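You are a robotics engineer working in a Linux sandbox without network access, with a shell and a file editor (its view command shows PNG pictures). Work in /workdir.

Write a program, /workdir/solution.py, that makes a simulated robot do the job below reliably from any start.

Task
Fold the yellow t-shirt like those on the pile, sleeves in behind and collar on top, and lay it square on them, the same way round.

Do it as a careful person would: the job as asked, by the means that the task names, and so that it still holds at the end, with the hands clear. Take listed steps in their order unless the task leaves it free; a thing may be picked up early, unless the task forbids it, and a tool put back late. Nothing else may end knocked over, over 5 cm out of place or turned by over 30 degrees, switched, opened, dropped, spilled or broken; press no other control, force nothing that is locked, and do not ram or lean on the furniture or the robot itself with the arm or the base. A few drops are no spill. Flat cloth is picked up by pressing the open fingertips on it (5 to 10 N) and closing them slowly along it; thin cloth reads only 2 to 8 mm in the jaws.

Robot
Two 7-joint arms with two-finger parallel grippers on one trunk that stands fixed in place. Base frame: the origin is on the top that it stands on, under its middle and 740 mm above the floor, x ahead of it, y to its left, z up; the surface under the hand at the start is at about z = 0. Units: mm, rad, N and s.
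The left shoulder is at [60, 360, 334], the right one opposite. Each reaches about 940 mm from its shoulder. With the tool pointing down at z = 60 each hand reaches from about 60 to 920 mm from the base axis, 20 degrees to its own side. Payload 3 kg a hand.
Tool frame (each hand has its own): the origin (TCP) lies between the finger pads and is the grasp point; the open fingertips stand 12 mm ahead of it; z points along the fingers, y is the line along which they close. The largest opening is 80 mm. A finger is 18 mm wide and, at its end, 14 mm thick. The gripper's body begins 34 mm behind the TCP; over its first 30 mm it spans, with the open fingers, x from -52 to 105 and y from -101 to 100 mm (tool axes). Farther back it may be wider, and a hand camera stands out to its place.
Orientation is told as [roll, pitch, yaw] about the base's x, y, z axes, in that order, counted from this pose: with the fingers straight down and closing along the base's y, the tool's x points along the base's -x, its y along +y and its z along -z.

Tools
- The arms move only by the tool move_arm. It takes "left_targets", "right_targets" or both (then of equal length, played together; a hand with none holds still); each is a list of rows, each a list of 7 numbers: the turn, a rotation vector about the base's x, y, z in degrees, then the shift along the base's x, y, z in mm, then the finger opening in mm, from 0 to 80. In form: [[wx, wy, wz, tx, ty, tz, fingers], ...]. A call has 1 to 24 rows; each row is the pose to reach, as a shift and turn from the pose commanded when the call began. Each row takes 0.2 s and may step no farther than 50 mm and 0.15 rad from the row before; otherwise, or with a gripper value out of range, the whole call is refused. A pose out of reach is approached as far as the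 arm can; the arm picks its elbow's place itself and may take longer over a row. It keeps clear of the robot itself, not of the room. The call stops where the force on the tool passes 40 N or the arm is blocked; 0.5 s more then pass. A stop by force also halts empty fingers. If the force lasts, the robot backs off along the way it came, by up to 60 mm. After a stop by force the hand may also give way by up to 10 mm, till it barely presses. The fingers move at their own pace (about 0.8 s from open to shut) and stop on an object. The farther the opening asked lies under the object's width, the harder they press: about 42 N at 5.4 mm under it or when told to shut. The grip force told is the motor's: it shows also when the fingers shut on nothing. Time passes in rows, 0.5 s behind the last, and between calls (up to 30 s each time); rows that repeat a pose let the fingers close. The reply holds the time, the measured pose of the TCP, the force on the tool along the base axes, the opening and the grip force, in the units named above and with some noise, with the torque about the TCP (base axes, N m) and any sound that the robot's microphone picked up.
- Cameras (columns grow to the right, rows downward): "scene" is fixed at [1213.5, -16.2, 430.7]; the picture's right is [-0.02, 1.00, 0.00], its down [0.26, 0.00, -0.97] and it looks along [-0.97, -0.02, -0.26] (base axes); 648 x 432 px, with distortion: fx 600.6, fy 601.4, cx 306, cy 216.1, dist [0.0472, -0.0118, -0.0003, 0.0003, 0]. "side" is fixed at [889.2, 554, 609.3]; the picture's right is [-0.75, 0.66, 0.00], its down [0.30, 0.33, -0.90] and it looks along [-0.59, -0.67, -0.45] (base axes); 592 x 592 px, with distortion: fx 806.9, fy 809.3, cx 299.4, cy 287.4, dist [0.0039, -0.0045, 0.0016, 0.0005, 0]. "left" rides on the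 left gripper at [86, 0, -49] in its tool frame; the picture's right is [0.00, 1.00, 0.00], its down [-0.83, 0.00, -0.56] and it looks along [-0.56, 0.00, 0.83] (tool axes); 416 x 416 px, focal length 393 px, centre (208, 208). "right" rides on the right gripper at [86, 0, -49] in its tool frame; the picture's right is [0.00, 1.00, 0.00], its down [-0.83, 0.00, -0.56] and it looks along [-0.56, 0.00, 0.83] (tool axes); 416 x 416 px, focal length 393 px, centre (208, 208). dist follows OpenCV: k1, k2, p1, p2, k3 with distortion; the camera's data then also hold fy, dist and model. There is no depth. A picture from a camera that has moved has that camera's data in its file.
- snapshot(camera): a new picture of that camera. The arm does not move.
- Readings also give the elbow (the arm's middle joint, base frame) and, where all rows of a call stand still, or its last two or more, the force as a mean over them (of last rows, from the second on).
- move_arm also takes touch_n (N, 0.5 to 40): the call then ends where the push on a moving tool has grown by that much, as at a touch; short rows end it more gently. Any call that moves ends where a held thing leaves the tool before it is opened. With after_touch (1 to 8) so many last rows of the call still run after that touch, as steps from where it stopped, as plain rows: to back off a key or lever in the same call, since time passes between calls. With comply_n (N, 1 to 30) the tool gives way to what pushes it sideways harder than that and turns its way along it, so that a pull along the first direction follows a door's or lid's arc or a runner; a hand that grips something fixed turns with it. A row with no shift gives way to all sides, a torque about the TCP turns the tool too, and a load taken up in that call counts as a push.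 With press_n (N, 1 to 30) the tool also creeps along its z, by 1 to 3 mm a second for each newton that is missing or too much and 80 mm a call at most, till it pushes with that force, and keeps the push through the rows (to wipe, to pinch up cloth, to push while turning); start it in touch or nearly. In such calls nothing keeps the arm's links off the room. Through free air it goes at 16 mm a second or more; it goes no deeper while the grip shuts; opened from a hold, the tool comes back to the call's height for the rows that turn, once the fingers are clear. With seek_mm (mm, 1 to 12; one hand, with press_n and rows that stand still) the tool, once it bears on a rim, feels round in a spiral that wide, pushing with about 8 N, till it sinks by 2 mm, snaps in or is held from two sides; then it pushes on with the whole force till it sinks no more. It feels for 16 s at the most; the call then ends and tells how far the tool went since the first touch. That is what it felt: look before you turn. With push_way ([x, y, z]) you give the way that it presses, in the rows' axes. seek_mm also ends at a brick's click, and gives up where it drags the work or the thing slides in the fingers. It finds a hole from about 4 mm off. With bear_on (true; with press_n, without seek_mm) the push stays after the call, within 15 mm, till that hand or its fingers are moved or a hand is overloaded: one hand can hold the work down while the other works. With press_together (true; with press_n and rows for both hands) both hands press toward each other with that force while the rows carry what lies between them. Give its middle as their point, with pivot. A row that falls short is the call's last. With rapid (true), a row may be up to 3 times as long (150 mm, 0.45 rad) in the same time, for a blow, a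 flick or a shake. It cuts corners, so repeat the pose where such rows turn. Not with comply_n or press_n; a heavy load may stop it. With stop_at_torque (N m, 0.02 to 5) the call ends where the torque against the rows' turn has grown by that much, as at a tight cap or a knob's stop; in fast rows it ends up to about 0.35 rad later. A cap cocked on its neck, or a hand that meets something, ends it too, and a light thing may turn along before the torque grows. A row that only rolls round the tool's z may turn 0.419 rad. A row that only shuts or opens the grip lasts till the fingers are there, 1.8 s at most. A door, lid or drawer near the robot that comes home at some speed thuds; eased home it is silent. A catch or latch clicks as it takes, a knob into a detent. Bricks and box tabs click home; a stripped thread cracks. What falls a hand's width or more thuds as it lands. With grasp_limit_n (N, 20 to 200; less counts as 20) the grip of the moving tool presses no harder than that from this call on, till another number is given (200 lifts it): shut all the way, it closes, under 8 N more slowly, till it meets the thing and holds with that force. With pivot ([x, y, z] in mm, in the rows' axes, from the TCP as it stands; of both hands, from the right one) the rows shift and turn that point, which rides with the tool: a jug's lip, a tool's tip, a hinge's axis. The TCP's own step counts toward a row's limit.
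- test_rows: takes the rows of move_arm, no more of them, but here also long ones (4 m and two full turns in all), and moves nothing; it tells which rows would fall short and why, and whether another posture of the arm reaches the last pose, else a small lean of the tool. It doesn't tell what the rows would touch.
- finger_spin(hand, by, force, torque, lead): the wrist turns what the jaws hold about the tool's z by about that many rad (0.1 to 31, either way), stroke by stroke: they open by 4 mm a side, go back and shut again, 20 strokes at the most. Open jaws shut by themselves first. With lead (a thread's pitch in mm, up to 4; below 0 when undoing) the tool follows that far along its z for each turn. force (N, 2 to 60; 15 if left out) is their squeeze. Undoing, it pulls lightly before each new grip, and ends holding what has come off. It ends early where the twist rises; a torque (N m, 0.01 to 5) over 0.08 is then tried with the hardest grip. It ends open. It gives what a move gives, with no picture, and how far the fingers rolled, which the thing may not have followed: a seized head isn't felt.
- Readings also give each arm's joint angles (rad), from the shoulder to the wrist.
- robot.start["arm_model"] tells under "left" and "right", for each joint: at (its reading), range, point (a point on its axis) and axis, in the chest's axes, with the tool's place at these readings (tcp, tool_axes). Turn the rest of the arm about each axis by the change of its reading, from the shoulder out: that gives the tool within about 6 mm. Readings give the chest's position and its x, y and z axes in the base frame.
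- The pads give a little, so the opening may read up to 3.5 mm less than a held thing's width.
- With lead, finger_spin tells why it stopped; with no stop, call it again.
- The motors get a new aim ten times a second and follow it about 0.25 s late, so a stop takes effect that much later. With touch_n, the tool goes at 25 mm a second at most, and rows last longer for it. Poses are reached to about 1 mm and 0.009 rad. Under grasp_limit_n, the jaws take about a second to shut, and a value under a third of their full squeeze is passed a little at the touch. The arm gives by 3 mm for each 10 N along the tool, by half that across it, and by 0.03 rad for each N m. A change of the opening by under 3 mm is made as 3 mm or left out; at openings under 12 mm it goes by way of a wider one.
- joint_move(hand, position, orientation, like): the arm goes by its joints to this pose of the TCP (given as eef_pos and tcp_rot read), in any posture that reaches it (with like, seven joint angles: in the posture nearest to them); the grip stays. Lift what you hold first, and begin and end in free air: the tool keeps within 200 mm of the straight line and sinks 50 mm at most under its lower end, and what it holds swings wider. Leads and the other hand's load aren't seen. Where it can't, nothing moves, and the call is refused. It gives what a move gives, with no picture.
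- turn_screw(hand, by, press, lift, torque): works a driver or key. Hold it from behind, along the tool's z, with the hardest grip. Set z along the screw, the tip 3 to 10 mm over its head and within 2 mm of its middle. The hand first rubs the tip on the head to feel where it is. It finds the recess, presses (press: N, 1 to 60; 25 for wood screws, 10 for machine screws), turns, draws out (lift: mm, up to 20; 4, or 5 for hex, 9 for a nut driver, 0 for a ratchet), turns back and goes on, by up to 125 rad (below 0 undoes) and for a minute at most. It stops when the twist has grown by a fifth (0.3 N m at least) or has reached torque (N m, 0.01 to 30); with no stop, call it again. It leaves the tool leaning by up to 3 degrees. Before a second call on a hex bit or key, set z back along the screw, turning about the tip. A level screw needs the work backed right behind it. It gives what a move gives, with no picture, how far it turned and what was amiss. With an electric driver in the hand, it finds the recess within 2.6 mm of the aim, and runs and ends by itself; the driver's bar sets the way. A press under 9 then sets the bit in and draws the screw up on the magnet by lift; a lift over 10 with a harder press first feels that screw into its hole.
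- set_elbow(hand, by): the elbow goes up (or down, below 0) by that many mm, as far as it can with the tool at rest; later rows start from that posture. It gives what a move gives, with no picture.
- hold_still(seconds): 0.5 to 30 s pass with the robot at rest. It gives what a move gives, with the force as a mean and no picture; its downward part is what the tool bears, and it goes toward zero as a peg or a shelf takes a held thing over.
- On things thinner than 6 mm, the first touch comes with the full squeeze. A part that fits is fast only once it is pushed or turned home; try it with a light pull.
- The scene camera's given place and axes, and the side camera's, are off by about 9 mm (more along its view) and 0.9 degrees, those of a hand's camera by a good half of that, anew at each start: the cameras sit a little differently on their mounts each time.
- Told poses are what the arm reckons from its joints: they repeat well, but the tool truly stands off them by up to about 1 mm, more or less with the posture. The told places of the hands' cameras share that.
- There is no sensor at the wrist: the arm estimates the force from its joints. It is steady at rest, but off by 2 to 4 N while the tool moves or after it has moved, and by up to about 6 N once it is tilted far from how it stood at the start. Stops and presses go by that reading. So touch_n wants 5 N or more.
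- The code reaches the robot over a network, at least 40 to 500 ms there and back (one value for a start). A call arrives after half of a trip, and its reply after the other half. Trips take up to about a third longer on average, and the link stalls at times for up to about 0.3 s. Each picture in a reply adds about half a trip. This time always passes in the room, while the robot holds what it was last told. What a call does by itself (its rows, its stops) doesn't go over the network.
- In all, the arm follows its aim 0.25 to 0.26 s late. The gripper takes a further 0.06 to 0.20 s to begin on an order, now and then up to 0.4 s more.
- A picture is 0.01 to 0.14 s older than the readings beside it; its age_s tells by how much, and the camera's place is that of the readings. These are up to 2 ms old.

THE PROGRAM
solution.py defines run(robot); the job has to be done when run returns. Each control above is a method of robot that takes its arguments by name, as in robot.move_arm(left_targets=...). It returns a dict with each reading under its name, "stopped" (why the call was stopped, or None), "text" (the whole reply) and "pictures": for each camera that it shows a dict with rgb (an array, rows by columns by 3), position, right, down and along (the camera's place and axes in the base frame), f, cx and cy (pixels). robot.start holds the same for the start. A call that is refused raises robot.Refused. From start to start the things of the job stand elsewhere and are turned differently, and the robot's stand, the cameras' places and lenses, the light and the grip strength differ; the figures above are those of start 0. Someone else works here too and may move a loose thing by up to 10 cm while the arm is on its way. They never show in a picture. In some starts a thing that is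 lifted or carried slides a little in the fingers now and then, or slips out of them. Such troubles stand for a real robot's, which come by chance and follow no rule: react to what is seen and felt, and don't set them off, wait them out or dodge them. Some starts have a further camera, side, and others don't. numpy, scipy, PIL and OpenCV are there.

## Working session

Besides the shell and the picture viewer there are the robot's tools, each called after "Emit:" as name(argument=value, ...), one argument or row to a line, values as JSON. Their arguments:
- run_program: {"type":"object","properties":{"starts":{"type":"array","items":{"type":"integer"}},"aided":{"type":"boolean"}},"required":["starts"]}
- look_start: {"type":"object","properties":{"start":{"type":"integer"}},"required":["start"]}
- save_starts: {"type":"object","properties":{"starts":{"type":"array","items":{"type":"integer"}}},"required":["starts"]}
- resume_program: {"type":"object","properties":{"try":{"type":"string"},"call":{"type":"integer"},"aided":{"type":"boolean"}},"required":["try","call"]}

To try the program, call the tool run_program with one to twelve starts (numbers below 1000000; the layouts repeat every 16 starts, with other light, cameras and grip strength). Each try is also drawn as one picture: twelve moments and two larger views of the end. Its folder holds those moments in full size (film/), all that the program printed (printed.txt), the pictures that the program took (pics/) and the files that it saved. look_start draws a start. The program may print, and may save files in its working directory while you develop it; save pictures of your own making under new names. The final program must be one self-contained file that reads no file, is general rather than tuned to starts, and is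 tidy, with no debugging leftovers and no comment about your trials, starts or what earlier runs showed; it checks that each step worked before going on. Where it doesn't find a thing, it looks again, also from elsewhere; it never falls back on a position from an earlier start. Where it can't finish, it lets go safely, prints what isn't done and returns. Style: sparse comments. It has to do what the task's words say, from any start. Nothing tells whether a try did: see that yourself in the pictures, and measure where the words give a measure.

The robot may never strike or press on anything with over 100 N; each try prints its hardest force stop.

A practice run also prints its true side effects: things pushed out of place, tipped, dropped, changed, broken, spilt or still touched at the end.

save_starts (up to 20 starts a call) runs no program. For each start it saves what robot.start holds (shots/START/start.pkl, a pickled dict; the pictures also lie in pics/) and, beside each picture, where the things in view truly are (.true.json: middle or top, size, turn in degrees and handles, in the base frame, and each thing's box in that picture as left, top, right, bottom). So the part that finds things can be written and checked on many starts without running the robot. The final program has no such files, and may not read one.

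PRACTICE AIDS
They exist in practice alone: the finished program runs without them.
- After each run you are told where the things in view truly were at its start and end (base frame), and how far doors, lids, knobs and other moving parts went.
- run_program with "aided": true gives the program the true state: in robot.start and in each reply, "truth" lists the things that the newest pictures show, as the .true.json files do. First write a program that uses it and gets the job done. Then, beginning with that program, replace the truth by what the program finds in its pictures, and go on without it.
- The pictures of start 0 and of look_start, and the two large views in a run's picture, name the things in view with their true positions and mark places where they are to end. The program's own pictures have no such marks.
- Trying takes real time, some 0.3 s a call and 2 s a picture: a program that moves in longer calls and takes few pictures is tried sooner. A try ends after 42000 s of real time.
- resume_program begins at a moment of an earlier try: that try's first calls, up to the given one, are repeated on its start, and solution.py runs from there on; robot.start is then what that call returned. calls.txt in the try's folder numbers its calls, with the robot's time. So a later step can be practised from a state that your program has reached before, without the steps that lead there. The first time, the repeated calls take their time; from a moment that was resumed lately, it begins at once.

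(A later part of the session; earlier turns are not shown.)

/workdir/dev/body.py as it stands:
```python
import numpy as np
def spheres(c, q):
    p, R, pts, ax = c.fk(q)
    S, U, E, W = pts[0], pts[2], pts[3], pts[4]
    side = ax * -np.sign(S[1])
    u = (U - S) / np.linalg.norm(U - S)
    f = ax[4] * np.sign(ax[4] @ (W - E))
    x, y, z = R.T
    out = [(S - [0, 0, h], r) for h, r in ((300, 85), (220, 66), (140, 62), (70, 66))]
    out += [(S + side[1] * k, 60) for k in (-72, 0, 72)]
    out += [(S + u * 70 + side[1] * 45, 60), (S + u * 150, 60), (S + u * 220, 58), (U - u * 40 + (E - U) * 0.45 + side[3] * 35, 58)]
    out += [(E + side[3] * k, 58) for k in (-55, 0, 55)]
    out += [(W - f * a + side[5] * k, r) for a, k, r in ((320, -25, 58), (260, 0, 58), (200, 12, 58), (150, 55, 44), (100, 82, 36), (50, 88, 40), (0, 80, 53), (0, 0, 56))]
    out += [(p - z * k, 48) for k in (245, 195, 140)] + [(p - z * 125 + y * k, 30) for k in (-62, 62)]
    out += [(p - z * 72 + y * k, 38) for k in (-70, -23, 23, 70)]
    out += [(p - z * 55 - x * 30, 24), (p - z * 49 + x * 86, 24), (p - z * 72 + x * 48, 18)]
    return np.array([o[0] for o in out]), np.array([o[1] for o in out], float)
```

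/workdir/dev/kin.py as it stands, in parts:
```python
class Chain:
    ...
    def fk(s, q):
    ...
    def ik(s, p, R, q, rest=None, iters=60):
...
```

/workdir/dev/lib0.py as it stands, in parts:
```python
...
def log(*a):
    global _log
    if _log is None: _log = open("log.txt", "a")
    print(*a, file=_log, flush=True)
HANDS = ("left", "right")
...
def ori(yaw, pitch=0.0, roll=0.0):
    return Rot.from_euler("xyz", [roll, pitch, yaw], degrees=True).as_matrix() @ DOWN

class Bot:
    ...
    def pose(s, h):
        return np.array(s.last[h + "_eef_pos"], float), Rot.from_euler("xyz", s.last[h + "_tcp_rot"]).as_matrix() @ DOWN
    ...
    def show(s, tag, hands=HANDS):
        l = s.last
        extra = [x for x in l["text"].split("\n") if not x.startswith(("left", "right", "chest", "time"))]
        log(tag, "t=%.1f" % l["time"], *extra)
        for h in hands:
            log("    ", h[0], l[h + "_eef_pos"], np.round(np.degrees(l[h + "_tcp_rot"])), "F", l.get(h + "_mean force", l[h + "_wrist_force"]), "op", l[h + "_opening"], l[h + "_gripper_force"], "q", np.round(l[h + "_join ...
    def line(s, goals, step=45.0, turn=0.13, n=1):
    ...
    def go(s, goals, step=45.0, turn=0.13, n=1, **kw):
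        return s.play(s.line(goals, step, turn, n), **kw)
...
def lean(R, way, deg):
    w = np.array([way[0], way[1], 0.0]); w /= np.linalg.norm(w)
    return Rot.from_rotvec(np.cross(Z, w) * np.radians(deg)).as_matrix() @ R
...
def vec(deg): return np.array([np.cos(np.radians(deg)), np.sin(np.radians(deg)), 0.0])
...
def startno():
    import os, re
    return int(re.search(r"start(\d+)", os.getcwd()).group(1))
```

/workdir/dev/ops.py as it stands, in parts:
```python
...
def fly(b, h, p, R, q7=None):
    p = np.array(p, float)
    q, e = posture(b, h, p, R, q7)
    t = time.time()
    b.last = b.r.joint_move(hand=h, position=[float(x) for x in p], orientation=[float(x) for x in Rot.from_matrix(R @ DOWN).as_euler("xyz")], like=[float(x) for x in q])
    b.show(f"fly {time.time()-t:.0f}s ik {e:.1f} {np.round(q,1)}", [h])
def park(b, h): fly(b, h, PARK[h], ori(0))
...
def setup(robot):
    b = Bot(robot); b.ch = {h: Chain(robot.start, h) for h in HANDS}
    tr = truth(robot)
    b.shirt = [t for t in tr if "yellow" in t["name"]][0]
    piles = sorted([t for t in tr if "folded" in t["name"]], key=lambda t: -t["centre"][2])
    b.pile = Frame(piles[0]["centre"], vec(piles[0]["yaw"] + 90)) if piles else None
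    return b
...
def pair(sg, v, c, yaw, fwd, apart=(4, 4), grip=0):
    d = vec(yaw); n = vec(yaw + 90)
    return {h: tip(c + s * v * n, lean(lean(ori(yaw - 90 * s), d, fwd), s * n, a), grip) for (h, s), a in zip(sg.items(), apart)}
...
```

View /workdir/view/a.png

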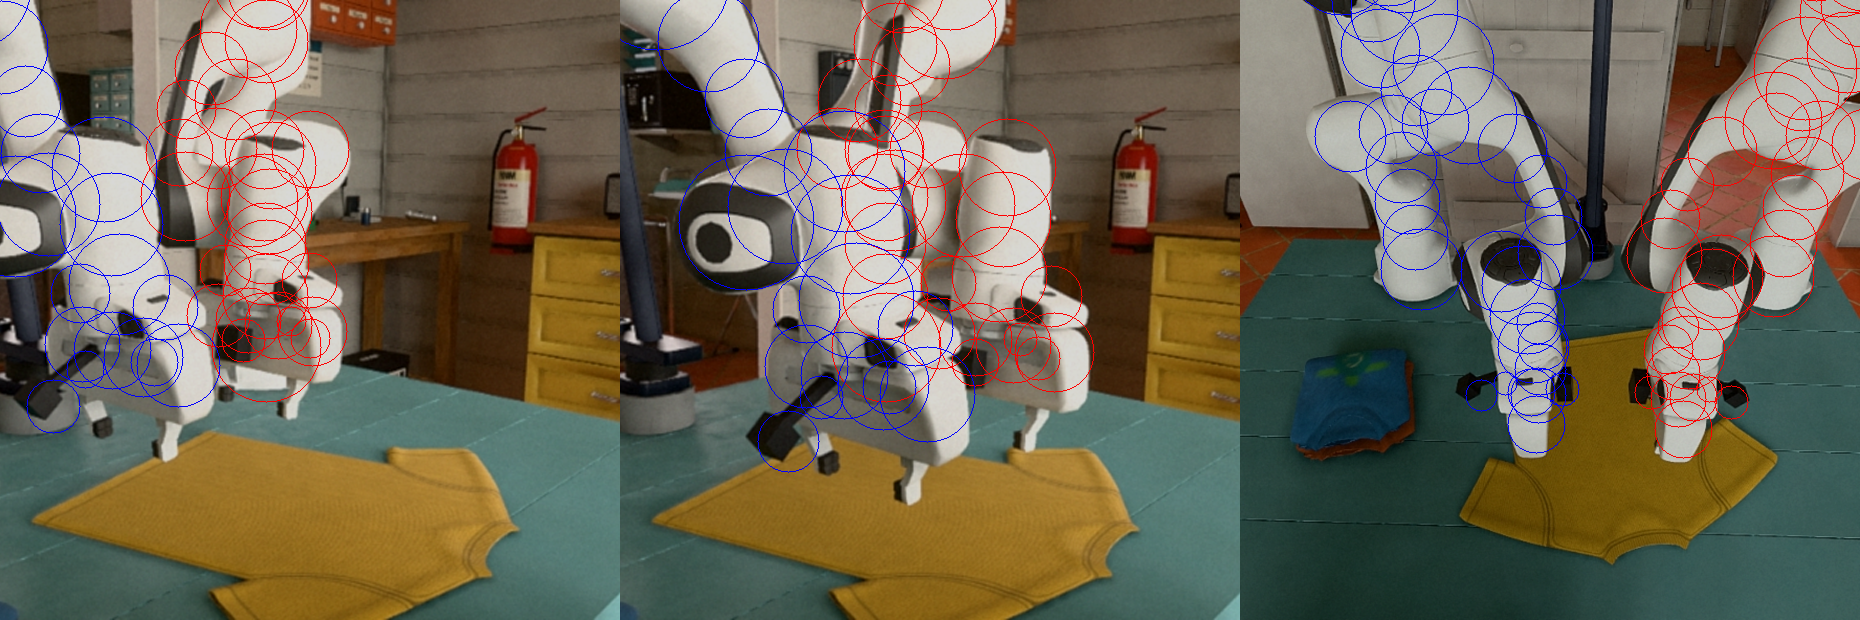

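```bash
cd /workdir && grep -n "force\|stopped\|left the" runs/009_start134/log.txt | cut -c1-330 | head -5; grep -B3 -A14 "press_n': 8" runs/009_start134/log.txt | head -24 | cut -c1-220; cat > dev/e8.py <<'E'

def gap(b):
    (A, a), (B, c) = [spheres(b.ch[h], b.last[h + "_joint angles"]) for h in HANDS]
    D = np.linalg.norm(A[:, None] - B, axis=2) - a[:, None] - c
    return round(float(D.min()), 1), [int(i) for i in np.unravel_index(D.argmin(), D.shape)]
def run(robot):
    b = setup(robot); k = startno() // 16
    park(b, "left"); park(b, "right")
    sg = {"left": 1, "right": -1}
    if k == 0:
        for x, n in ((520, 1), (520, 6)):
            G = pair(sg, 100, np.array([x, 0, 200.]), 0, 0, (0, 0), 80)
            for h in sg: fly(b, h, *G[h][:2])
            for v in (np.arange(96, 68, -3) if n == 1 else [74]):
                st = b.go(pair(sg, v, np.array([x, 0, 200.]), 0, 0, (0, 0), 80), n=n)
                log("GAP", v, gap(b))
                if st: break
            b.go(pair(sg, 120, np.array([x, 0, 200.]), 0, 0, (0, 0), 80))
            park(b, "left"); park(b, "right")
        return
    rng = np.random.default_rng(k); data = []
    for it in range(7):
        ends = []
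        for e in range(3):
            r, a = rng.uniform(330, 800), rng.uniform(0, 70)
            ends.append((np.array([60 + r * np.cos(np.radians(a)), 360 + r * np.sin(np.radians(a)), rng.uniform(230, 420)]), lean(ori(a + rng.uniform(-90, 10)), vec(rng.uniform(0, 360)), rng.uniform(0, 35)), 80))
        try:
            for single in (1, 0):
                fly(b, "left", *ends[0][:2])
                for e in ends[1:]:
                    rows = b.line({"left": e}, step=[40, 20, 30][k % 3], turn=0.1)["left"]
                    for part in ([[r] for r in rows] if single else [rows[i:i + 24] for i in range(0, len(rows), 24)]):
                        q0, t0 = b.last["left_joint angles"], b.last["time"]
                        b.last = robot.move_arm(left_targets=b.rows("left", part))
                        data.append(dict(it=it, single=single, q0=q0, q1=b.last["left_joint angles"], rows=part, pose=b.pose("left"), dt=b.last["time"] - t0))
        except robot.Refused as e: log(repr(e))
    pickle.dump(data, open("ik.pkl", "wb"))
E
cat dev/lib0.py dev/kin.py dev/body.py dev/ops.py dev/e8.py > solution.py; python3 -c "import solution"
```

```text
87:play 13 rows 16s {'press_n': 8} err {'l': 14, 'r': 14} t=84.5 stops so far: 1, the hardest at 50 N stopped in row 7 (right hand): the force on the tool passed its limit at 50 N (the readings are from after the stop); the commanded pose is now the measured one
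135:play 16 rows 38s {'press_n': 8} err {'l': 13, 'r': 12} t=129.3 the right forearm leant on something, up to 35 N stops so far: 2, the hardest at 50 N stopped in row 13 (right hand): the arm was blocked (forearm on the other arm); the commanded pose is now the measured one
151:    if b.play({h: [r[h] for r in rows] for h in HANDS}): raise RuntimeError(what + " stopped")
play 4 rows 3s {} err {'l': 1, 'r': 0} t=82.5
     l [242.6, 40.9, 22.4] [  3.  -4. -80.] F [-0.8, -1.2, 0.4] op 38.2 0.1 q [ 1.1  0.3 -0.2  2.8 -0.4 -0.1 -0. ]
     r [266.8, -103.3, 22.2] [ -3.  -4. 100.] F [0.3, 0.9, -0.7] op 37.8 0.2 q [ 0.7  0.3  0.3  2.9  0.4 -0.2 -1.2]
play 13 rows 16s {'press_n': 8} err {'l': 14, 'r': 14} t=84.5 stops so far: 1, the hardest at 50 N stopped in row 7 (right hand): the force on the tool passed its limit at 50 N (the readings are from after the stop); the
     l [245.2, 38.8, 16.3] [  3.  -4. -80.] F [0.2, -1.0, 2.2] op 22.6 0.4 q [ 1.1  0.4 -0.2  2.8 -0.4 -0.1 -0. ]
     r [269.7, -102.3, 15.4] [ -3.  -4. 100.] F [1.8, 2.1, 2.3] op 22.1 0.0 q [ 0.7  0.4  0.3  2.9  0.4 -0.2 -1.2]
play 20 rows 55s {} err {'l': 1, 'r': 1} t=89.5 stops so far: 1, the hardest at 50 N
     l [595.4, 102.0, 35.1] [-20.  -8. -80.] F [-0.4, -0.4, 0.8] op 0.0 16.9 q [ 0.   0.8  0.4  1.8  0.1  0.8 -1.1]
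     r [620.1, -42.8, 35.0] [ 20.  -8. 100.] F [1.8, 0.1, 0.4] op 3.0 24.0 q [ 0.5  0.9 -0.1  1.5  0.4  1.1 -1.5]
play 11 rows 29s {} err {'l': 1, 'r': 1} t=92.5 stops so far: 1, the hardest at 50 N
     l [665.3, 114.1, 177.2] [  0.  -8. -81.] F [-1.3, -2.1, 0.6] op 30.1 0.1 q [ 0.1  0.5  0.3  1.9 -0.   0.7 -1. ]
     r [691.5, -31.6, 177.3] [  0.  -8. 100.] F [0.9, 0.6, -1.1] op 30.1 0.0 q [ 0.6  0.7 -0.2  1.5  0.3  0.9 -1.5]
fly 2s ik 0.0 [-0.1 -0.6  0.   2.6  0.   1.1 -0.1] t=94.9 stops so far: 1, the hardest at 50 N
     l [429.9, 400.2, 339.8] [-0. -0. -0.] F [-0.3, -0.4, 0.9] op 30.1 0.0 q [-0.1 -0.6 -0.   2.6  0.   1.1 -0.1]
fly 2s ik 0.0 [-0.1 -0.6  0.   2.6  0.   1.1 -0.1] t=97.7 stops so far: 1, the hardest at 50 N
     r [429.9, -400.6, 339.7] [ 0. -0.  0.] F [2.1, 0.9, 0.3] op 30.1 0.2 q [-0.1 -0.6 -0.   2.6 -0.   1.1 -0.1]
play 1 rows 1s {} err {'l': 0, 'r': 1} t=99.0 stops so far: 1, the hardest at 50 N
     l [430.0, 400.1, 339.7] [ 0.  0. -0.] F [-0.23, -0.58, 0.86] op 80.0 0.0 q [-0.1 -0.6 -0.   2.6  0.   1.1 -0.1]
--
play 3 rows 4s {} err {'l': 1, 'r': 1} t=126.2 stops so far: 1, the hardest at 50 N
     l [415.5, 84.8, 29.8] [-10.  -4. -80.] F [-1.0, -0.8, 0.7] op 52.0 0.1 q [ 0.3  0.4  0.3  2.5  0.1  0.3 -0.9]
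     r [438.9, -54.9, 30.0] [ 10.  -4. 100.] F [0.3, -0.9, -1.0] op 52.0 0.1 q [ 0.6  0.5  0.1  2.3  0.2  0.5 -1.3]
play 16 rows 38s {'press_n': 8} err {'l': 13, 'r': 12} t=129.3 the right forearm leant on something, up to 35 N stops so far: 2, the hardest at 50 N stopped in row 13 (right hand): the arm was blocked (forearm on the oth
     l [401.4, 82.5, 17.7] [-15.  -4. -80.] F [-0.6, -1.0, 1.6] op 9.4 0.4 q [ 0.2  0.5  0.4  2.5  0.2  0.4 -1. ]
```

Emit:
run_program(
  starts=[6,22,38,54],
  aided=true,
)

```text
start 6: the program ran to its end; ended at 40 s after 23 calls; force stops 0; side effects: none; picture: runs/011_start6/film.png
truly, at the start (base frame, mm): yellow t-shirt middle [431.0, 19.0, 2.0], its own corners (two of the hem, then the upper outer ends) [[265.0, -174.0, 2.0], [197.0, 119.0, 3.0], [477.0, 266.0, 3.0], [581.0, -182.0, 3.0]], the middle of its top edge [606.0, 60.0, 2.0], 100% lying open; folded t-shirt middle [391.0, -389.0, 30.0], turned -77.0 degrees; folded t-shirt middle [395.0, -379.0, 10.0], turned -79.0 degrees
truly, at the end (base frame, mm): yellow t-shirt middle [431.0, 19.0, 2.0], its own corners (two of the hem, then the upper outer ends) [[265.0, -174.0, 2.0], [197.0, 119.0, 3.0], [477.0, 266.0, 3.0], [581.0, -182.0, 3.0]], the middle of its top edge [606.0, 60.0, 2.0], 100% lying open; folded t-shirt middle [391.0, -389.0, 30.0], turned -77.0 degrees; folded t-shirt middle [395.0, -379.0, 10.0], turned -79.0 degrees

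start 22: the program ran to its end; ended at 288 s after 243 calls; force stops 0; side effects: none; picture: runs/011_start22/film.png
truly, at the start (base frame, mm): yellow t-shirt middle [431.0, 19.0, 2.0], its own corners (two of the hem, then the upper outer ends) [[265.0, -174.0, 2.0], [197.0, 119.0, 3.0], [477.0, 266.0, 3.0], [581.0, -182.0, 3.0]], the middle of its top edge [606.0, 60.0, 2.0], 100% lying open; folded t-shirt middle [391.0, -388.0, 30.0], turned -77.0 degrees; folded t-shirt middle [395.0, -379.0, 10.0], turned -79.0 degrees
truly, at the end (base frame, mm): yellow t-shirt middle [431.0, 19.0, 2.0], its own corners (two of the hem, then the upper outer ends) [[265.0, -174.0, 2.0], [197.0, 119.0, 3.0], [477.0, 266.0, 3.0], [581.0, -182.0, 3.0]], the middle of its top edge [606.0, 60.0, 2.0], 100% lying open; folded t-shirt middle [391.0, -388.0, 30.0], turned -77.0 degrees; folded t-shirt middle [395.0, -379.0, 10.0], turned -79.0 degrees

start 38: the program ran to its end; ended at 260 s after 204 calls; force stops 0; side effects: none; picture: runs/011_start38/film.png
truly, at the start (base frame, mm): yellow t-shirt middle [431.0, 19.0, 2.0], its own corners (two of the hem, then the upper outer ends) [[265.0, -174.0, 2.0], [197.0, 119.0, 3.0], [477.0, 266.0, 3.0], [581.0, -182.0, 3.0]], the middle of its top edge [606.0, 60.0, 2.0], 100% lying open; folded t-shirt middle [391.0, -389.0, 30.0], turned -77.0 degrees; folded t-shirt middle [395.0, -379.0, 10.0], turned -79.0 degrees
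truly, at the end (base frame, mm): yellow t-shirt middle [431.0, 19.0, 2.0], its own corners (two of the hem, then the upper outer ends) [[265.0, -174.0, 2.0], [197.0, 119.0, 3.0], [477.0, 266.0, 3.0], [581.0, -182.0, 3.0]], the middle of its top edge [606.0, 60.0, 2.0], 100% lying open; folded t-shirt middle [391.0, -389.0, 30.0], turned -77.0 degrees; folded t-shirt middle [395.0, -379.0, 10.0], turned -79.0 degrees

start 54: the program ran to its end; ended at 232 s after 183 calls; force stops 0; side effects: none; picture: runs/011_start54/film.png
truly, at the start (base frame, mm): yellow t-shirt middle [431.0, 19.0, 2.0], its own corners (two of the hem, then the upper outer ends) [[265.0, -174.0, 2.0], [197.0, 119.0, 3.0], [477.0, 266.0, 3.0], [581.0, -182.0, 3.0]], the middle of its top edge [606.0, 60.0, 2.0], 100% lying open; folded t-shirt middle [391.0, -388.0, 30.0], turned -77.0 degrees; folded t-shirt middle [395.0, -379.0, 10.0], turned -79.0 degrees
truly, at the end (base frame, mm): yellow t-shirt middle [431.0, 19.0, 2.0], its own corners (two of the hem, then the upper outer ends) [[265.0, -174.0, 2.0], [197.0, 119.0, 3.0], [477.0, 266.0, 3.0], [581.0, -182.0, 3.0]], the middle of its top edge [606.0, 60.0, 2.0], 100% lying open; folded t-shirt middle [391.0, -388.0, 30.0], turned -77.0 degrees; folded t-shirt middle [395.0, -379.0, 10.0], turned -79.0 degrees
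```

```bash
cd /workdir && grep -B3 GAP runs/011_start6/log.txt | cut -c1-260 | tail -32; cat > dev/t4.py <<'E'
import sys; sys.path.insert(0,'dev')
exec(open('dev/lib0.py').read()); exec(open('dev/kin.py').read())
np.set_printoptions(precision=2,suppress=True,linewidth=170)
s=pickle.load(open(f'shots/6/start.pkl','rb')); c=Chain(s,'left')
def null(q):
    p,R,pts,ax=c.fk(q); J=np.r_[np.cross(ax,p-pts).T/1000,ax.T]
    u,sv,vt=np.linalg.svd(J); n=vt[-1]
    sw=np.cross(pts[4]-pts[0],pts[3]-pts[0]); sw/=np.linalg.norm(sw)
    dE=sum(n[i]*np.cross(ax[i],pts[3]-pts[i]) for i in range(3))
    return n*np.sign(dE@sw),sv,J
D=[]
for k in (22,38,54): D+=[dict(d,k=k) for d in pickle.load(open(f'runs/011_start{k}/ik.pkl','rb'))]
if __name__=='__main__':
  for d in D:
    if d['k']==38 and d['it'] in (0,1,2):
        q0,q1=np.array(d['q0']),np.array(d['q1']); n,sv,J=null((q0+q1)/2)
        print(d['it'],d['single'],len(d['rows']),q1,'null step %.3f'%(n@(q1-q0)),'n',n,'sv %.3f'%sv[-1],'dt %.1f'%d['dt'],'err %.0f'%np.linalg.norm(d['pose'][0]-d['rows'][-1][0]))
E
python3 dev/t4.py | head -80
```

```text
     l [520.3, 87.5, 211.1] [  0.  -0. -90.] F [1.1, 0.4, -0.1] op 80.0 0.0 q [ 0.5  0.1  0.   2.3 -0.   0.8 -1. ]
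     r [520.2, -86.0, 211.5] [ 0.  0. 90.] F [0.7, -1.0, 0.0] op 80.0 0.0 q [ 0.5  0.1  0.   2.2 -0.   0.8 -1. ]
GAP 87 (21.1, [20, 20])
play 1 rows 1s {} err {'l': 1, 'r': 1} t=14.0
     l [519.9, 83.4, 212.4] [  0.  -0. -90.] F [-0.6, 0.5, 0.1] op 80.0 0.1 q [ 0.5  0.1  0.   2.2 -0.   0.8 -1. ]
     r [519.8, -85.0, 212.2] [ 0. -0. 90.] F [1.0, -1.2, -0.9] op 80.0 0.1 q [ 0.5  0.1  0.   2.2 -0.   0.8 -1. ]
GAP 84 (16.2, [20, 20])
play 1 rows 1s {} err {'l': 0, 'r': 1} t=15.1
     l [520.3, 81.2, 212.3] [ -0.   0. -90.] F [0.0, 0.0, 0.5] op 80.0 0.0 q [ 0.5  0.1  0.   2.2 -0.   0.8 -1. ]
     r [520.2, -80.5, 212.4] [-0.  0. 90.] F [-0.1, -1.7, 0.4] op 80.0 0.1 q [ 0.5  0.1  0.   2.2 -0.   0.8 -1. ]
GAP 81 (10.4, [20, 20])
play 1 rows 0s {} err {'l': 1, 'r': 0} t=16.2
     l [520.1, 77.7, 211.5] [  0.  -0. -90.] F [-0.5, 1.5, -0.1] op 80.0 0.1 q [ 0.5  0.1  0.   2.2 -0.   0.8 -1. ]
     r [519.8, -78.2, 212.0] [ 0. -0. 90.] F [0.4, -1.7, 0.2] op 80.0 0.0 q [ 0.5  0.1  0.   2.2 -0.   0.8 -1. ]
GAP 78 (6.7, [20, 20])
play 1 rows 1s {} err {'l': 1, 'r': 1} t=17.6
     l [519.5, 74.9, 211.7] [  0.  -0. -90.] F [0.4, 0.6, -1.4] op 80.0 0.1 q [ 0.4  0.1  0.1  2.2 -0.   0.8 -1. ]
     r [520.4, -75.3, 211.1] [ 0. -0. 90.] F [-0.2, -2.1, 0.0] op 80.0 0.1 q [ 0.5  0.1  0.   2.2 -0.   0.8 -1. ]
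GAP 75 (4.2, [20, 20])
play 1 rows 1s {} err {'l': 1, 'r': 1} t=19.1
     l [520.1, 72.4, 212.7] [ -0.   0. -90.] F [-0.5, -0.6, -0.5] op 80.0 0.0 q [ 0.1  0.2  0.4  2.2 -0.1  0.8 -0.9]
     r [519.1, -71.9, 212.9] [ 0. -0. 90.] F [-0.1, -1.0, -0.4] op 80.0 0.1 q [ 0.5  0.1  0.   2.2 -0.   0.8 -1. ]
GAP 72 (3.7, [20, 20])
play 1 rows 1s {} err {'l': 1, 'r': 1} t=20.5
     l [519.9, 68.5, 211.7] [  0.   0. -90.] F [0.2, 0.7, -0.8] op 80.0 0.1 q [-0.   0.2  0.6  2.2 -0.2  0.8 -0.9]
     r [520.9, -68.7, 211.6] [ 0. -0. 89.] F [-0.5, -0.3, 0.2] op 80.0 0.0 q [ 0.5  0.2  0.   2.2 -0.   0.8 -1. ]
GAP 69 (3.2, [20, 20])
--
play 6 rows 1s {} err {'l': 1, 'r': 0} t=34.2
     l [520.4, 74.4, 212.4] [ -0.  -0. -90.] F [-0.5, 0.6, -0.4] op 80.0 0.0 q [ 0.3  0.1  0.2  2.2 -0.   0.8 -1. ]
     r [519.9, -73.8, 211.9] [-0.  0. 90.] F [-0.2, -1.2, 0.4] op 80.0 0.1 q [ 0.5  0.1  0.1  2.2 -0.   0.8 -1. ]
GAP 74 (4.1, [20, 20])
0 1 1 [-0.43 -0.53  0.13  2.61 -0.11  0.68 -1.19] null step -0.005 n [-0.57 -0.04  0.56  0.01  0.48 -0.03 -0.35] sv 0.217 dt 0.9 err 1
0 1 1 [-0.43 -0.52  0.17  2.61 -0.08  0.71 -1.09] null step -0.003 n [-0.58 -0.05  0.57  0.01  0.47 -0.03 -0.34] sv 0.215 dt 0.9 err 1
0 1 1 [-0.44 -0.5   0.21  2.62 -0.06  0.74 -0.98] null step -0.004 n [-0.59 -0.06  0.58  0.01  0.45 -0.02 -0.33] sv 0.212 dt 0.9 err 1
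0 1 1 [-0.43 -0.48  0.24  2.62 -0.03  0.76 -0.89] null step -0.003 n [-0.6  -0.07  0.59  0.    0.43 -0.01 -0.32] sv 0.210 dt 0.9 err 1
0 1 1 [-0.42 -0.47  0.26  2.62  0.02  0.78 -0.79] null step -0.002 n [-0.6  -0.07  0.6   0.    0.42 -0.   -0.31] sv 0.208 dt 0.9 err 0
0 1 1 [-0.41 -0.44  0.29  2.62  0.04  0.8  -0.69] null step -0.006 n [-0.61 -0.08  0.61 -0.    0.4   0.01 -0.3 ] sv 0.206 dt 0.9 err 1
0 1 1 [-0.4  -0.42  0.31  2.62  0.09  0.81 -0.61] null step -0.003 n [-0.62 -0.08  0.62 -0.01  0.38  0.02 -0.29] sv 0.203 dt 0.9 err 0
0 1 1 [-0.39 -0.39  0.34  2.62  0.13  0.81 -0.52] null step -0.004 n [-0.63 -0.08  0.63 -0.01  0.36  0.03 -0.27] sv 0.201 dt 0.9 err 0
0 1 1 [-0.43 -0.38  0.31  2.6   0.1   0.85 -0.51] null step -0.005 n [-0.64 -0.08  0.64 -0.01  0.34  0.03 -0.26] sv 0.203 dt 0.9 err 1
0 1 1 [-0.51 -0.37  0.33  2.57  0.07  0.89 -0.49] null step 0.046 n [-0.65 -0.08  0.64 -0.01  0.32  0.02 -0.25] sv 0.205 dt 0.9 err 1
0 1 1 [-0.55 -0.34  0.31  2.54  0.02  0.94 -0.47] null step -0.007 n [-0.66 -0.07  0.65 -0.    0.3   0.01 -0.23] sv 0.207 dt 1.0 err 1
0 1 1 [-0.59 -0.32  0.28  2.51 -0.02  0.97 -0.44] null step -0.006 n [-0.67 -0.07  0.65  0.    0.27 -0.   -0.21] sv 0.210 dt 1.1 err 1
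0 1 1 [-0.63 -0.28  0.26  2.46 -0.07  1.01 -0.42] null step -0.005 n [-0.68 -0.06  0.66  0.    0.24 -0.01 -0.19] sv 0.213 dt 1.0 err 1
0 1 1 [-0.66 -0.24  0.24  2.42 -0.11  1.04 -0.4 ] null step -0.005 n [-0.69 -0.05  0.67  0.    0.21 -0.02 -0.16] sv 0.214 dt 1.0 err 1
0 1 1 [-0.69 -0.2   0.22  2.37 -0.14  1.08 -0.38] null step -0.006 n [-0.7  -0.04  0.68  0.    0.17 -0.02 -0.14] sv 0.214 dt 1.0 err 1
0 1 1 [-0.72 -0.15  0.21  2.31 -0.19  1.12 -0.34] null step -0.004 n [-0.71 -0.03  0.69  0.    0.13 -0.02 -0.11] sv 0.213 dt 0.9 err 1
0 1 1 [-0.74 -0.1   0.18  2.25 -0.22  1.17 -0.32] null step -0.004 n [-0.71 -0.02  0.69  0.    0.09 -0.02 -0.07] sv 0.211 dt 0.9 err 0
0 1 1 [-0.76 -0.05  0.16  2.18 -0.26  1.21 -0.29] null step -0.006 n [-0.71 -0.01  0.7   0.    0.05 -0.01 -0.04] sv 0.207 dt 0.9 err 1
0 1 1 [-0.78  0.01  0.14  2.11 -0.29  1.25 -0.27] null step -0.006 n [-0.71 -0.    0.7   0.    0.02 -0.   -0.01] sv 0.203 dt 0.9 err 0
0 1 1 [-0.79  0.06  0.12  2.04 -0.32  1.3  -0.25] null step 0.004 n [ 0.7  -0.   -0.71  0.    0.02 -0.01 -0.02] sv 0.198 dt 0.9 err 1
0 1 1 [-0.8   0.12  0.1   1.95 -0.34  1.35 -0.23] null step 0.005 n [ 0.69 -0.01 -0.72  0.    0.06 -0.02 -0.05] sv 0.191 dt 0.9 err 1
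0 0 8 [-0.39 -0.39  0.34  2.62  0.13  0.81 -0.52] null step -0.016 n [-0.6  -0.06  0.6  -0.    0.42  0.   -0.31] sv 0.211 dt 2.3 err 0
0 0 13 [-0.8   0.13  0.1   1.94 -0.34  1.35 -0.23] null step 0.031 n [-0.71 -0.02  0.69  0.    0.1  -0.01 -0.08] sv 0.210 dt 3.3 err 1
1 1 1 [-0.12  0.07 -0.04  2.04 -0.32  1.36 -0.41] null step -0.002 n [ 0.69  0.   -0.72  0.    0.06 -0.02 -0.05] sv 0.195 dt 0.9 err 1
1 1 1 [-0.15  0.02 -0.07  2.11 -0.31  1.32 -0.39] null step 0.000 n [ 0.7   0.   -0.71  0.    0.03 -0.01 -0.02] sv 0.200 dt 0.8 err 1
1 1 1 [-0.18 -0.02 -0.1   2.15 -0.29  1.3  -0.36] null step -0.001 n [-0.71  0.    0.71  0.    0.   -0.   -0.  ] sv 0.205 dt 0.9 err 1
1 1 1 [-0.21 -0.07 -0.13  2.2  -0.29  1.27 -0.33] null step -0.000 n [-0.71  0.    0.7   0.    0.03 -0.01 -0.02] sv 0.208 dt 1.0 err 0
1 1 1 [-0.24 -0.1  -0.17  2.24 -0.28  1.25 -0.31] null step -0.002 n [-0.71  0.01  0.7   0.    0.06 -0.02 -0.05] sv 0.211 dt 0.9 err 0
1 1 1 [-0.27 -0.14 -0.2   2.27 -0.28  1.23 -0.3 ] null step 0.002 n [-0.71  0.01  0.69  0.    0.08 -0.02 -0.07] sv 0.212 dt 0.9 err 1
1 1 1 [-0.3  -0.17 -0.23  2.3  -0.28  1.21 -0.29] null step -0.002 n [-0.71  0.02  0.69  0.01  0.1  -0.03 -0.09] sv 0.213 dt 0.9 err 1
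1 1 1 [-0.34 -0.19 -0.27  2.31 -0.26  1.19 -0.26] null step 0.000 n [-0.71  0.03  0.68  0.01  0.12 -0.03 -0.1 ] sv 0.213 dt 0.9 err 1
1 1 1 [-0.37 -0.21 -0.31  2.33 -0.26  1.18 -0.27] null step -0.000 n [-0.71  0.04  0.68  0.01  0.14 -0.03 -0.11] sv 0.212 dt 0.9 err 0
1 1 1 [-0.41 -0.23 -0.34  2.34 -0.25  1.15 -0.25] null step 0.000 n [-0.71  0.05  0.67  0.01  0.15 -0.04 -0.13] sv 0.210 dt 0.9 err 1
1 1 1 [-0.44 -0.22 -0.39  2.33 -0.22  1.15 -0.26] null step -0.002 n [-0.71  0.06  0.67  0.01  0.16 -0.04 -0.13] sv 0.207 dt 0.9 err 1
1 1 1 [-0.47 -0.23 -0.42  2.33 -0.22  1.13 -0.25] null step -0.000 n [-0.71  0.06  0.67  0.01  0.17 -0.03 -0.14] sv 0.202 dt 0.9 err 1
1 1 1 [-0.5  -0.22 -0.46  2.31 -0.2   1.11 -0.25] null step 0.000 n [-0.7   0.07  0.67  0.01  0.17 -0.03 -0.14] sv 0.198 dt 0.9 err 0
1 1 1 [-0.53 -0.21 -0.5   2.3  -0.17  1.1  -0.24] null step 0.000 n [-0.7   0.08  0.67  0.01  0.17 -0.03 -0.14] sv 0.193 dt 0.9 err 1
1 1 1 [-0.56 -0.18 -0.54  2.27 -0.14  1.09 -0.25] null step -0.001 n [-0.71  0.08  0.67  0.01  0.16 -0.02 -0.13] sv 0.187 dt 0.9 err 1
1 1 1 [-0.57 -0.29 -0.52  2.35 -0.17  1.03 -0.16] null step -0.002 n [-0.7   0.09  0.66  0.01  0.2  -0.03 -0.16] sv 0.186 dt 0.9 err 1
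1 1 1 [-0.6  -0.39 -0.48  2.44 -0.2   0.97 -0.08] null step -0.002 n [-0.68  0.12  0.63  0.01  0.29 -0.04 -0.22] sv 0.192 dt 0.9 err 0
1 1 1 [-0.63 -0.48 -0.45  2.51 -0.23  0.91  0.02] null step -0.002 n [-0.65  0.13  0.6   0.02  0.36 -0.06 -0.28] sv 0.198 dt 0.9 err 0
1 1 1 [-0.66 -0.57 -0.41  2.58 -0.24  0.85  0.09] null step 0.000 n [-0.61  0.14  0.56  0.02  0.42 -0.07 -0.32] sv 0.202 dt 1.0 err 0
1 0 15 [-0.55 -0.18 -0.55  2.27 -0.14  1.1  -0.25] null step -0.107 n [-0.71  0.01  0.7   0.    0.02 -0.   -0.02] sv 0.200 dt 4.5 err 2
1 0 4 [-0.65 -0.58 -0.42  2.59 -0.25  0.85  0.1 ] null step -0.004 n [-0.66  0.13  0.61  0.01  0.32 -0.05 -0.25] sv 0.195 dt 2.3 err 2
2 1 1 [-0.5   0.15 -0.12  1.74 -0.29  1.32 -0.67] null step 0.002 n [ 0.68  0.01 -0.72  0.01  0.09 -0.02 -0.06] sv 0.170 dt 1.1 err 0
2 1 1 [-0.52  0.21 -0.11  1.68 -0.21  1.29 -0.74] null step 0.004 n [ 0.67  0.01 -0.73  0.01  0.13 -0.03 -0.09] sv 0.163 dt 0.9 err 1
2 1 1 [-0.59  0.26 -0.03  1.62 -0.15  1.24 -0.79] null step -0.093 n [ 0.65  0.01 -0.73  0.01  0.18 -0.02 -0.11] sv 0.156 dt 1.6 err 1
2 1 1 [-0.61  0.33 -0.01  1.54 -0.09  1.22 -0.87] null step 0.004 n [ 0.63  0.   -0.73  0.01  0.23 -0.02 -0.14] sv 0.148 dt 1.1 err 1
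2 1 1 [-0.63  0.39  0.01  1.47 -0.02  1.19 -0.93] null step 0.002 n [ 0.6  -0.   -0.73  0.    0.28 -0.01 -0.16] sv 0.139 dt 0.9 err 0
2 1 1 [-0.65  0.47  0.04  1.38  0.05  1.19 -1.01] null step 0.004 n [ 0.57 -0.01 -0.73 -0.    0.33  0.   -0.18] sv 0.129 dt 0.9 err 1
2 1 1 [-0.63  0.38  0.04  1.5   0.02  1.16 -1.  ] null step 0.001 n [ 0.58 -0.01 -0.73 -0.    0.33  0.01 -0.18] sv 0.131 dt 0.9 err 2
2 1 1 [-0.59  0.31  0.04  1.59 -0.03  1.17 -0.97] null step 0.003 n [ 0.61 -0.01 -0.73  0.    0.27 -0.   -0.16] sv 0.143 dt 0.9 err 1
2 1 1 [-0.57  0.24  0.04  1.68 -0.05  1.18 -0.95] null step 0.003 n [ 0.64 -0.01 -0.73  0.    0.22 -0.01 -0.13] sv 0.154 dt 0.9 err 1
2 1 1 [-0.55  0.17  0.05  1.77 -0.09  1.18 -0.93] null step 0.001 n [ 0.66 -0.01 -0.72  0.    0.16 -0.01 -0.11] sv 0.164 dt 1.0 err 1
2 1 1 [-0.53  0.11  0.06  1.85 -0.12  1.19 -0.9 ] null step 0.003 n [ 0.68 -0.01 -0.72  0.    0.11 -0.01 -0.07] sv 0.173 dt 0.9 err 1
2 1 1 [-0.5   0.05  0.08  1.92 -0.15  1.22 -0.87] null step 0.005 n [ 0.69 -0.   -0.72  0.    0.06 -0.01 -0.04] sv 0.180 dt 0.9 err 1
2 1 1 [-0.48  0.    0.09  1.98 -0.17  1.25 -0.85] null step 0.003 n [ 0.7  -0.   -0.71  0.    0.02 -0.   -0.01] sv 0.186 dt 0.9 err 1
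2 1 1 [-0.45 -0.05  0.12  2.03 -0.2   1.28 -0.83] null step -0.003 n [-0.71 -0.    0.7   0.    0.02 -0.   -0.01] sv 0.192 dt 0.9 err 0
2 1 1 [-0.42 -0.09  0.14  2.08 -0.22  1.32 -0.8 ] null step -0.005 n [-0.71 -0.01  0.7   0.    0.05 -0.01 -0.04] sv 0.196 dt 1.0 err 1
2 1 1 [-0.4  -0.14  0.16  2.12 -0.22  1.35 -0.78] null step -0.003 n [-0.72 -0.01  0.69  0.    0.08 -0.02 -0.06] sv 0.199 dt 0.9 err 1
2 1 1 [-0.37 -0.18  0.19  2.17 -0.23  1.39 -0.75] null step -0.003 n [-0.72 -0.02  0.68  0.01  0.1  -0.02 -0.09] sv 0.202 dt 0.9 err 1
2 1 1 [-0.34 -0.21  0.22  2.2  -0.22  1.44 -0.73] null step -0.004 n [-0.72 -0.03  0.67  0.01  0.12 -0.03 -0.11] sv 0.204 dt 0.9 err 0
2 1 1 [-0.31 -0.24  0.25  2.22 -0.22  1.48 -0.7 ] null step -0.004 n [-0.72 -0.04  0.67  0.01  0.13 -0.03 -0.12] sv 0.205 dt 1.0 err 0
2 1 1 [-0.28 -0.26  0.28  2.24 -0.21  1.54 -0.68] null step -0.002 n [-0.72 -0.05  0.66  0.01  0.13 -0.04 -0.14] sv 0.206 dt 1.1 err 1
2 1 1 [-0.25 -0.29  0.32  2.26 -0.2   1.58 -0.65] null step -0.004 n [-0.72 -0.06  0.66  0.01  0.14 -0.04 -0.15] sv 0.206 dt 0.9 err 1
2 0 6 [-0.65  0.47  0.04  1.37  0.05  1.18 -1.  ] null step 0.027 n [ 0.63 -0.   -0.73  0.01  0.21 -0.02 -0.13] sv 0.148 dt 2.0 err 1
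2 0 15 [-0.29 -0.29  0.35  2.26 -0.19  1.57 -0.66] null step -0.002 n [ 0.69 -0.01 -0.72  0.    0.06 -0.   -0.04] sv 0.172 dt 3.7 err 1
```

```bash
cd /workdir && cat > dev/t5.py <<'E'
exec(open('dev/t4.py').read().split("if __name__")[0])
prev=None
for d in D:
    if not d['single']: continue
    q0,q1=np.array(d['q0']),np.array(d['q1']); n,sv,J=null((q0+q1)/2)
    ns=n@(q1-q0)
    if abs(ns)>0.02 or np.linalg.norm(d['pose'][0]-d['rows'][-1][0])>4:
        p,R,pts,ax=c.fk(q1)
        print(d['k'],d['it'],q0,q1,'ns %.3f'%ns,'sv %.3f'%sv[-1],'dt %.1f'%d['dt'],'err %.0f'%np.linalg.norm(d['pose'][0]-d['rows'][-1][0]),'|dq| %.2f'%np.abs(q1-q0).max(),'E',np.round(pts[3]))
print(len(D))
E
python3 dev/t5.py | head -90
```

```text
22 0 [-0.86  0.31  0.23  1.72 -0.26  1.18 -0.71] [-0.89  0.33  0.29  1.7  -0.31  1.18 -0.75] ns -0.070 sv 0.160 dt 0.8 err 0 |dq| 0.07 E [190. 483. 607.]
22 1 [-0.61  0.85 -0.53  0.8   0.49  1.93 -1.3 ] [-0.73  1.   -0.45  0.48  0.5   2.07 -1.23] ns -0.045 sv 0.025 dt 1.0 err 10 |dq| 0.32 E [264. 592. 441.]
22 1 [-0.73  1.   -0.45  0.48  0.5   2.07 -1.23] [-0.73  1.   -0.45  0.48  0.5   2.07 -1.23] ns 0.001 sv 0.003 dt 0.9 err 29 |dq| 0.00 E [264. 592. 441.]
22 1 [-0.73  1.   -0.45  0.48  0.5   2.07 -1.23] [-0.73  1.   -0.45  0.48  0.5   2.07 -1.23] ns 0.000 sv 0.003 dt 0.9 err 49 |dq| 0.00 E [264. 592. 441.]
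38 0 [-0.43 -0.38  0.31  2.6   0.1   0.85 -0.51] [-0.51 -0.37  0.33  2.57  0.07  0.89 -0.49] ns 0.046 sv 0.205 dt 0.9 err 1 |dq| 0.08 E [ 37. 317. 657.]
38 2 [-0.52  0.21 -0.11  1.68 -0.21  1.29 -0.74] [-0.59  0.26 -0.03  1.62 -0.15  1.24 -0.79] ns -0.093 sv 0.156 dt 1.6 err 1 |dq| 0.08 E [193. 452. 618.]
38 3 [-0.84 -0.23  0.11  2.25  0.05  1.46 -0.94] [-0.87 -0.23  0.18  2.25  0.05  1.49 -0.99] ns 0.079 sv 0.213 dt 0.9 err 1 |dq| 0.08 E [ 75. 355. 660.]
38 3 [-0.64 -0.3   0.28  2.32  0.15  1.4  -1.27] [-0.69 -0.35  0.29  2.37  0.21  1.34 -1.27] ns 0.057 sv 0.214 dt 0.8 err 1 |dq| 0.06 E [ 49. 319. 658.]
38 3 [-0.74 -0.67  0.15  2.77  0.55  0.83 -1.11] [-0.75 -0.7   0.16  2.82  0.63  0.76 -1.11] ns 0.030 sv 0.181 dt 0.9 err 0 |dq| 0.08 E [-34. 254. 628.]
38 6 [-0.93  0.81 -0.1   0.76 -0.17  1.69 -1.42] [-0.93  0.96 -0.12  0.49 -0.18  1.82 -1.45] ns 0.001 sv 0.023 dt 1.2 err 22 |dq| 0.27 E [235. 612. 448.]
38 6 [-0.93  0.96 -0.12  0.49 -0.18  1.82 -1.45] [-0.99  0.66  0.04  1.01 -0.26  1.6  -1.36] ns -0.167 sv 0.040 dt 1.2 err 1 |dq| 0.52 E [206. 574. 533.]
38 6 [-0.92 -0.26  0.13  2.31  0.23  1.03 -1.42] [-0.93 -0.34  0.17  2.4   0.31  1.   -1.45] ns 0.063 sv 0.219 dt 1.1 err 1 |dq| 0.08 E [ 55. 329. 659.]
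38 6 [-0.8  -0.56  0.17  2.62  0.49  0.93 -1.47] [-0.77 -0.64  0.2   2.69  0.57  0.91 -1.48] ns 0.032 sv 0.211 dt 0.9 err 1 |dq| 0.08 E [-17. 262. 636.]
54 1 [-0.58  0.99 -0.07  0.58 -0.03  1.87 -0.14] [-0.58  1.   -0.07  0.58 -0.03  1.88 -0.14] ns 0.000 sv 0.016 dt 1.1 err 39 |dq| 0.00 E [316. 535. 437.]
54 2 [-0.88  0.33  0.17  1.69 -0.19  1.08 -0.58] [-0.91  0.35  0.24  1.67 -0.22  1.08 -0.62] ns -0.077 sv 0.157 dt 1.1 err 1 |dq| 0.08 E [188. 492. 604.]
54 4 [-0.99  0.17  0.02  2.08  0.3   0.74 -1.05] [-1.    0.27  0.06  1.93  0.19  0.79 -0.92] ns -0.082 sv 0.193 dt 1.7 err 1 |dq| 0.15 E [152. 496. 617.]
54 6 [-0.39 -0.23  0.04  2.29  0.19  0.84 -0.63] [-0.43 -0.22  0.15  2.33  0.17  0.73 -0.49] ns 0.077 sv 0.216 dt 0.9 err 1 |dq| 0.14 E [ 74. 353. 660.]
54 6 [-0.76  0.2  -0.04  1.79 -0.08  0.96 -0.1 ] [-0.84  0.28 -0.01  1.68 -0.09  1.02 -0.1 ] ns -0.081 sv 0.165 dt 1.1 err 0 |dq| 0.11 E [170. 484. 616.]
583
```

```bash
cd /workdir && cat > dev/t6.py <<'E'
import sys; sys.path.insert(0,'dev')
exec(open('dev/lib0.py').read()); exec(open('dev/kin.py').read()); exec(open('dev/ops.py').read())
from body import *
np.set_printoptions(precision=2,suppress=True,linewidth=170)
s=pickle.load(open(f'shots/6/start.pkl','rb')); ch={h:Chain(s,h) for h in HANDS}
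def sim(h,p0,r0,q,p1,r1,n=20,show=False):
    c=ch[h]; R0=ori(r0[2],r0[1],r0[0]); R1=ori(r1[2],r1[1],r1[0]); p0=np.array(p0,float)
    q,e=c.ik(p0,R0,q); rv=Rot.from_matrix(R1@R0.T).as_rotvec()
    for t in np.arange(1,n+1)/n:
        q,e=c.ik(p0+(np.array(p1)-p0)*t,Rot.from_rotvec(rv*t).as_matrix()@R0,q)
        if show: print(q)
    return q
print(sim('left',[429.4,146,16.7],[0,1,90],[0.8,0.4,-0.2,2.6,0.5,0.2,1.7],[428,146,149.5],[0,1,90]),'real 2.2 .5 -1.5 2.6 .9 .7 1.5')
print(sim('right',[429.3,-174.4,17],[0,0,90],[0.1,0.4,0.3,2.6,-0.7,0.2,-0.6],[429,-174,149.5],[0,0,90]),'real -0.3 -0.1  0.8  2.7  0.1  0.5 -1.2')
print(sim('left',[275.8,55,15.5],[7,-4,-87],[1.2,0.4,-0.3,2.8,-0.2,-0.2,-0.3],[590,80,422],[0,-4,-86]),'real 2.4 -0.3 -1.8  1.7 -0.3  1.3 -0.8 | 0.3 .1 .2 1.7 0 1.3 -1')
print(sim('right',[285.4,-83,15],[-7,-4,94],[1.,0.4,-0.1,2.9,0.1,-0.2,-0.8],[600,-62,422],[0,-4,94]),'real 1.   0.2 -0.5  1.6  0.2  1.3 -1.2')
print(sim('right',[412.3,-61.2,18.9],[13,-4,99],[0.5,0.5,0.1,2.4,0.2,0.5,-1.3],[270.9,-83.5,227.3],[25,-8,100]),'real -1.4  0.5  2.1  2.7 -0.1  1.  -0.9')
print(sim('left',[384.3,81.8,18.7],[-13,-4,-79],[0.3,0.4,0.3,2.5,0.3,0.3,-1.],[246.3,56.7,227.1],[-25,-8,-80]),'real 0.2 -0.4  0.7  2.7  0.8  1.1 -1.1')
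print(sim('left',[360.0,61.4,18.0],[16,-4,-81],[1.4,0.5,-0.7,2.6,-0.8,-0.2,0.3],[509.5,91.2,236.6],[-25,-8,-80]),'real 0.   0.2  0.5  2.1  0.3  1.2 -1.1')
print(sim('left',[590.4,80.2,422.4],[0,-4,-86],[0.3,0.1,0.2,1.7,0,1.3,-1],[465,-295,423],[-20,-25,-77]),'real 0.6  0.6  0.4  1.1  0.3  1.2 -0.5')
print(sim('right',[598,-66,433],[0,-4,94],[0.8,0.2,-0.4,1.6,0.1,1.3,-1.2],[498.8,-438.5,434.5],[20,-4,103]),'real 0.6 -0.2 -0.7  1.9 -0.2  1.7 -1.9')
print(sim('right',[498.8,-438.5,434.5],[20,-4,103],[0.6,-0.2,-0.7,1.9,-0.2,1.7,-1.9],[324.7,-479.5,249.5],[35,-4,103]),'real 0.5 -0.4 -0.7  2.6 -0.4  1.5 -1.8')
E
python3 dev/t6.py
```

```text
[ 0.99 -0.02 -0.46  2.65  0.01  0.5   2.05] real 2.2 .5 -1.5 2.6 .9 .7 1.5
[-0.26 -0.06  0.74  2.68  0.09  0.5  -1.17] real -0.3 -0.1  0.8  2.7  0.1  0.5 -1.2
[ 0.63  0.09 -0.16  1.73  0.08  1.28 -1.06] real 2.4 -0.3 -1.8  1.7 -0.3  1.3 -0.8 | 0.3 .1 .2 1.7 0 1.3 -1
[ 0.81  0.16 -0.35  1.65  0.12  1.32 -1.21] real 1.   0.2 -0.5  1.6  0.2  1.3 -1.2
[ 0.52 -0.28  0.24  2.64  0.45  1.14 -1.3 ] real -1.4  0.5  2.1  2.7 -0.1  1.  -0.9
[ 0.35 -0.39  0.5   2.71  0.72  1.06 -1.08] real 0.2 -0.4  0.7  2.7  0.8  1.1 -1.1
[-0.2   0.25  0.66  2.05  0.23  1.18 -1.08] real 0.   0.2  0.5  2.1  0.3  1.2 -1.1
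[ 0.65  0.61  0.41  1.12  0.27  1.19 -0.54] real 0.6  0.6  0.4  1.1  0.3  1.2 -0.5
[ 0.57 -0.17 -0.66  1.91 -0.14  1.72 -1.87] real 0.6 -0.2 -0.7  1.9 -0.2  1.7 -1.9
[ 0.47 -0.41 -0.73  2.59 -0.42  1.51 -1.78] real 0.5 -0.4 -0.7  2.6 -0.4  1.5 -1.8
```

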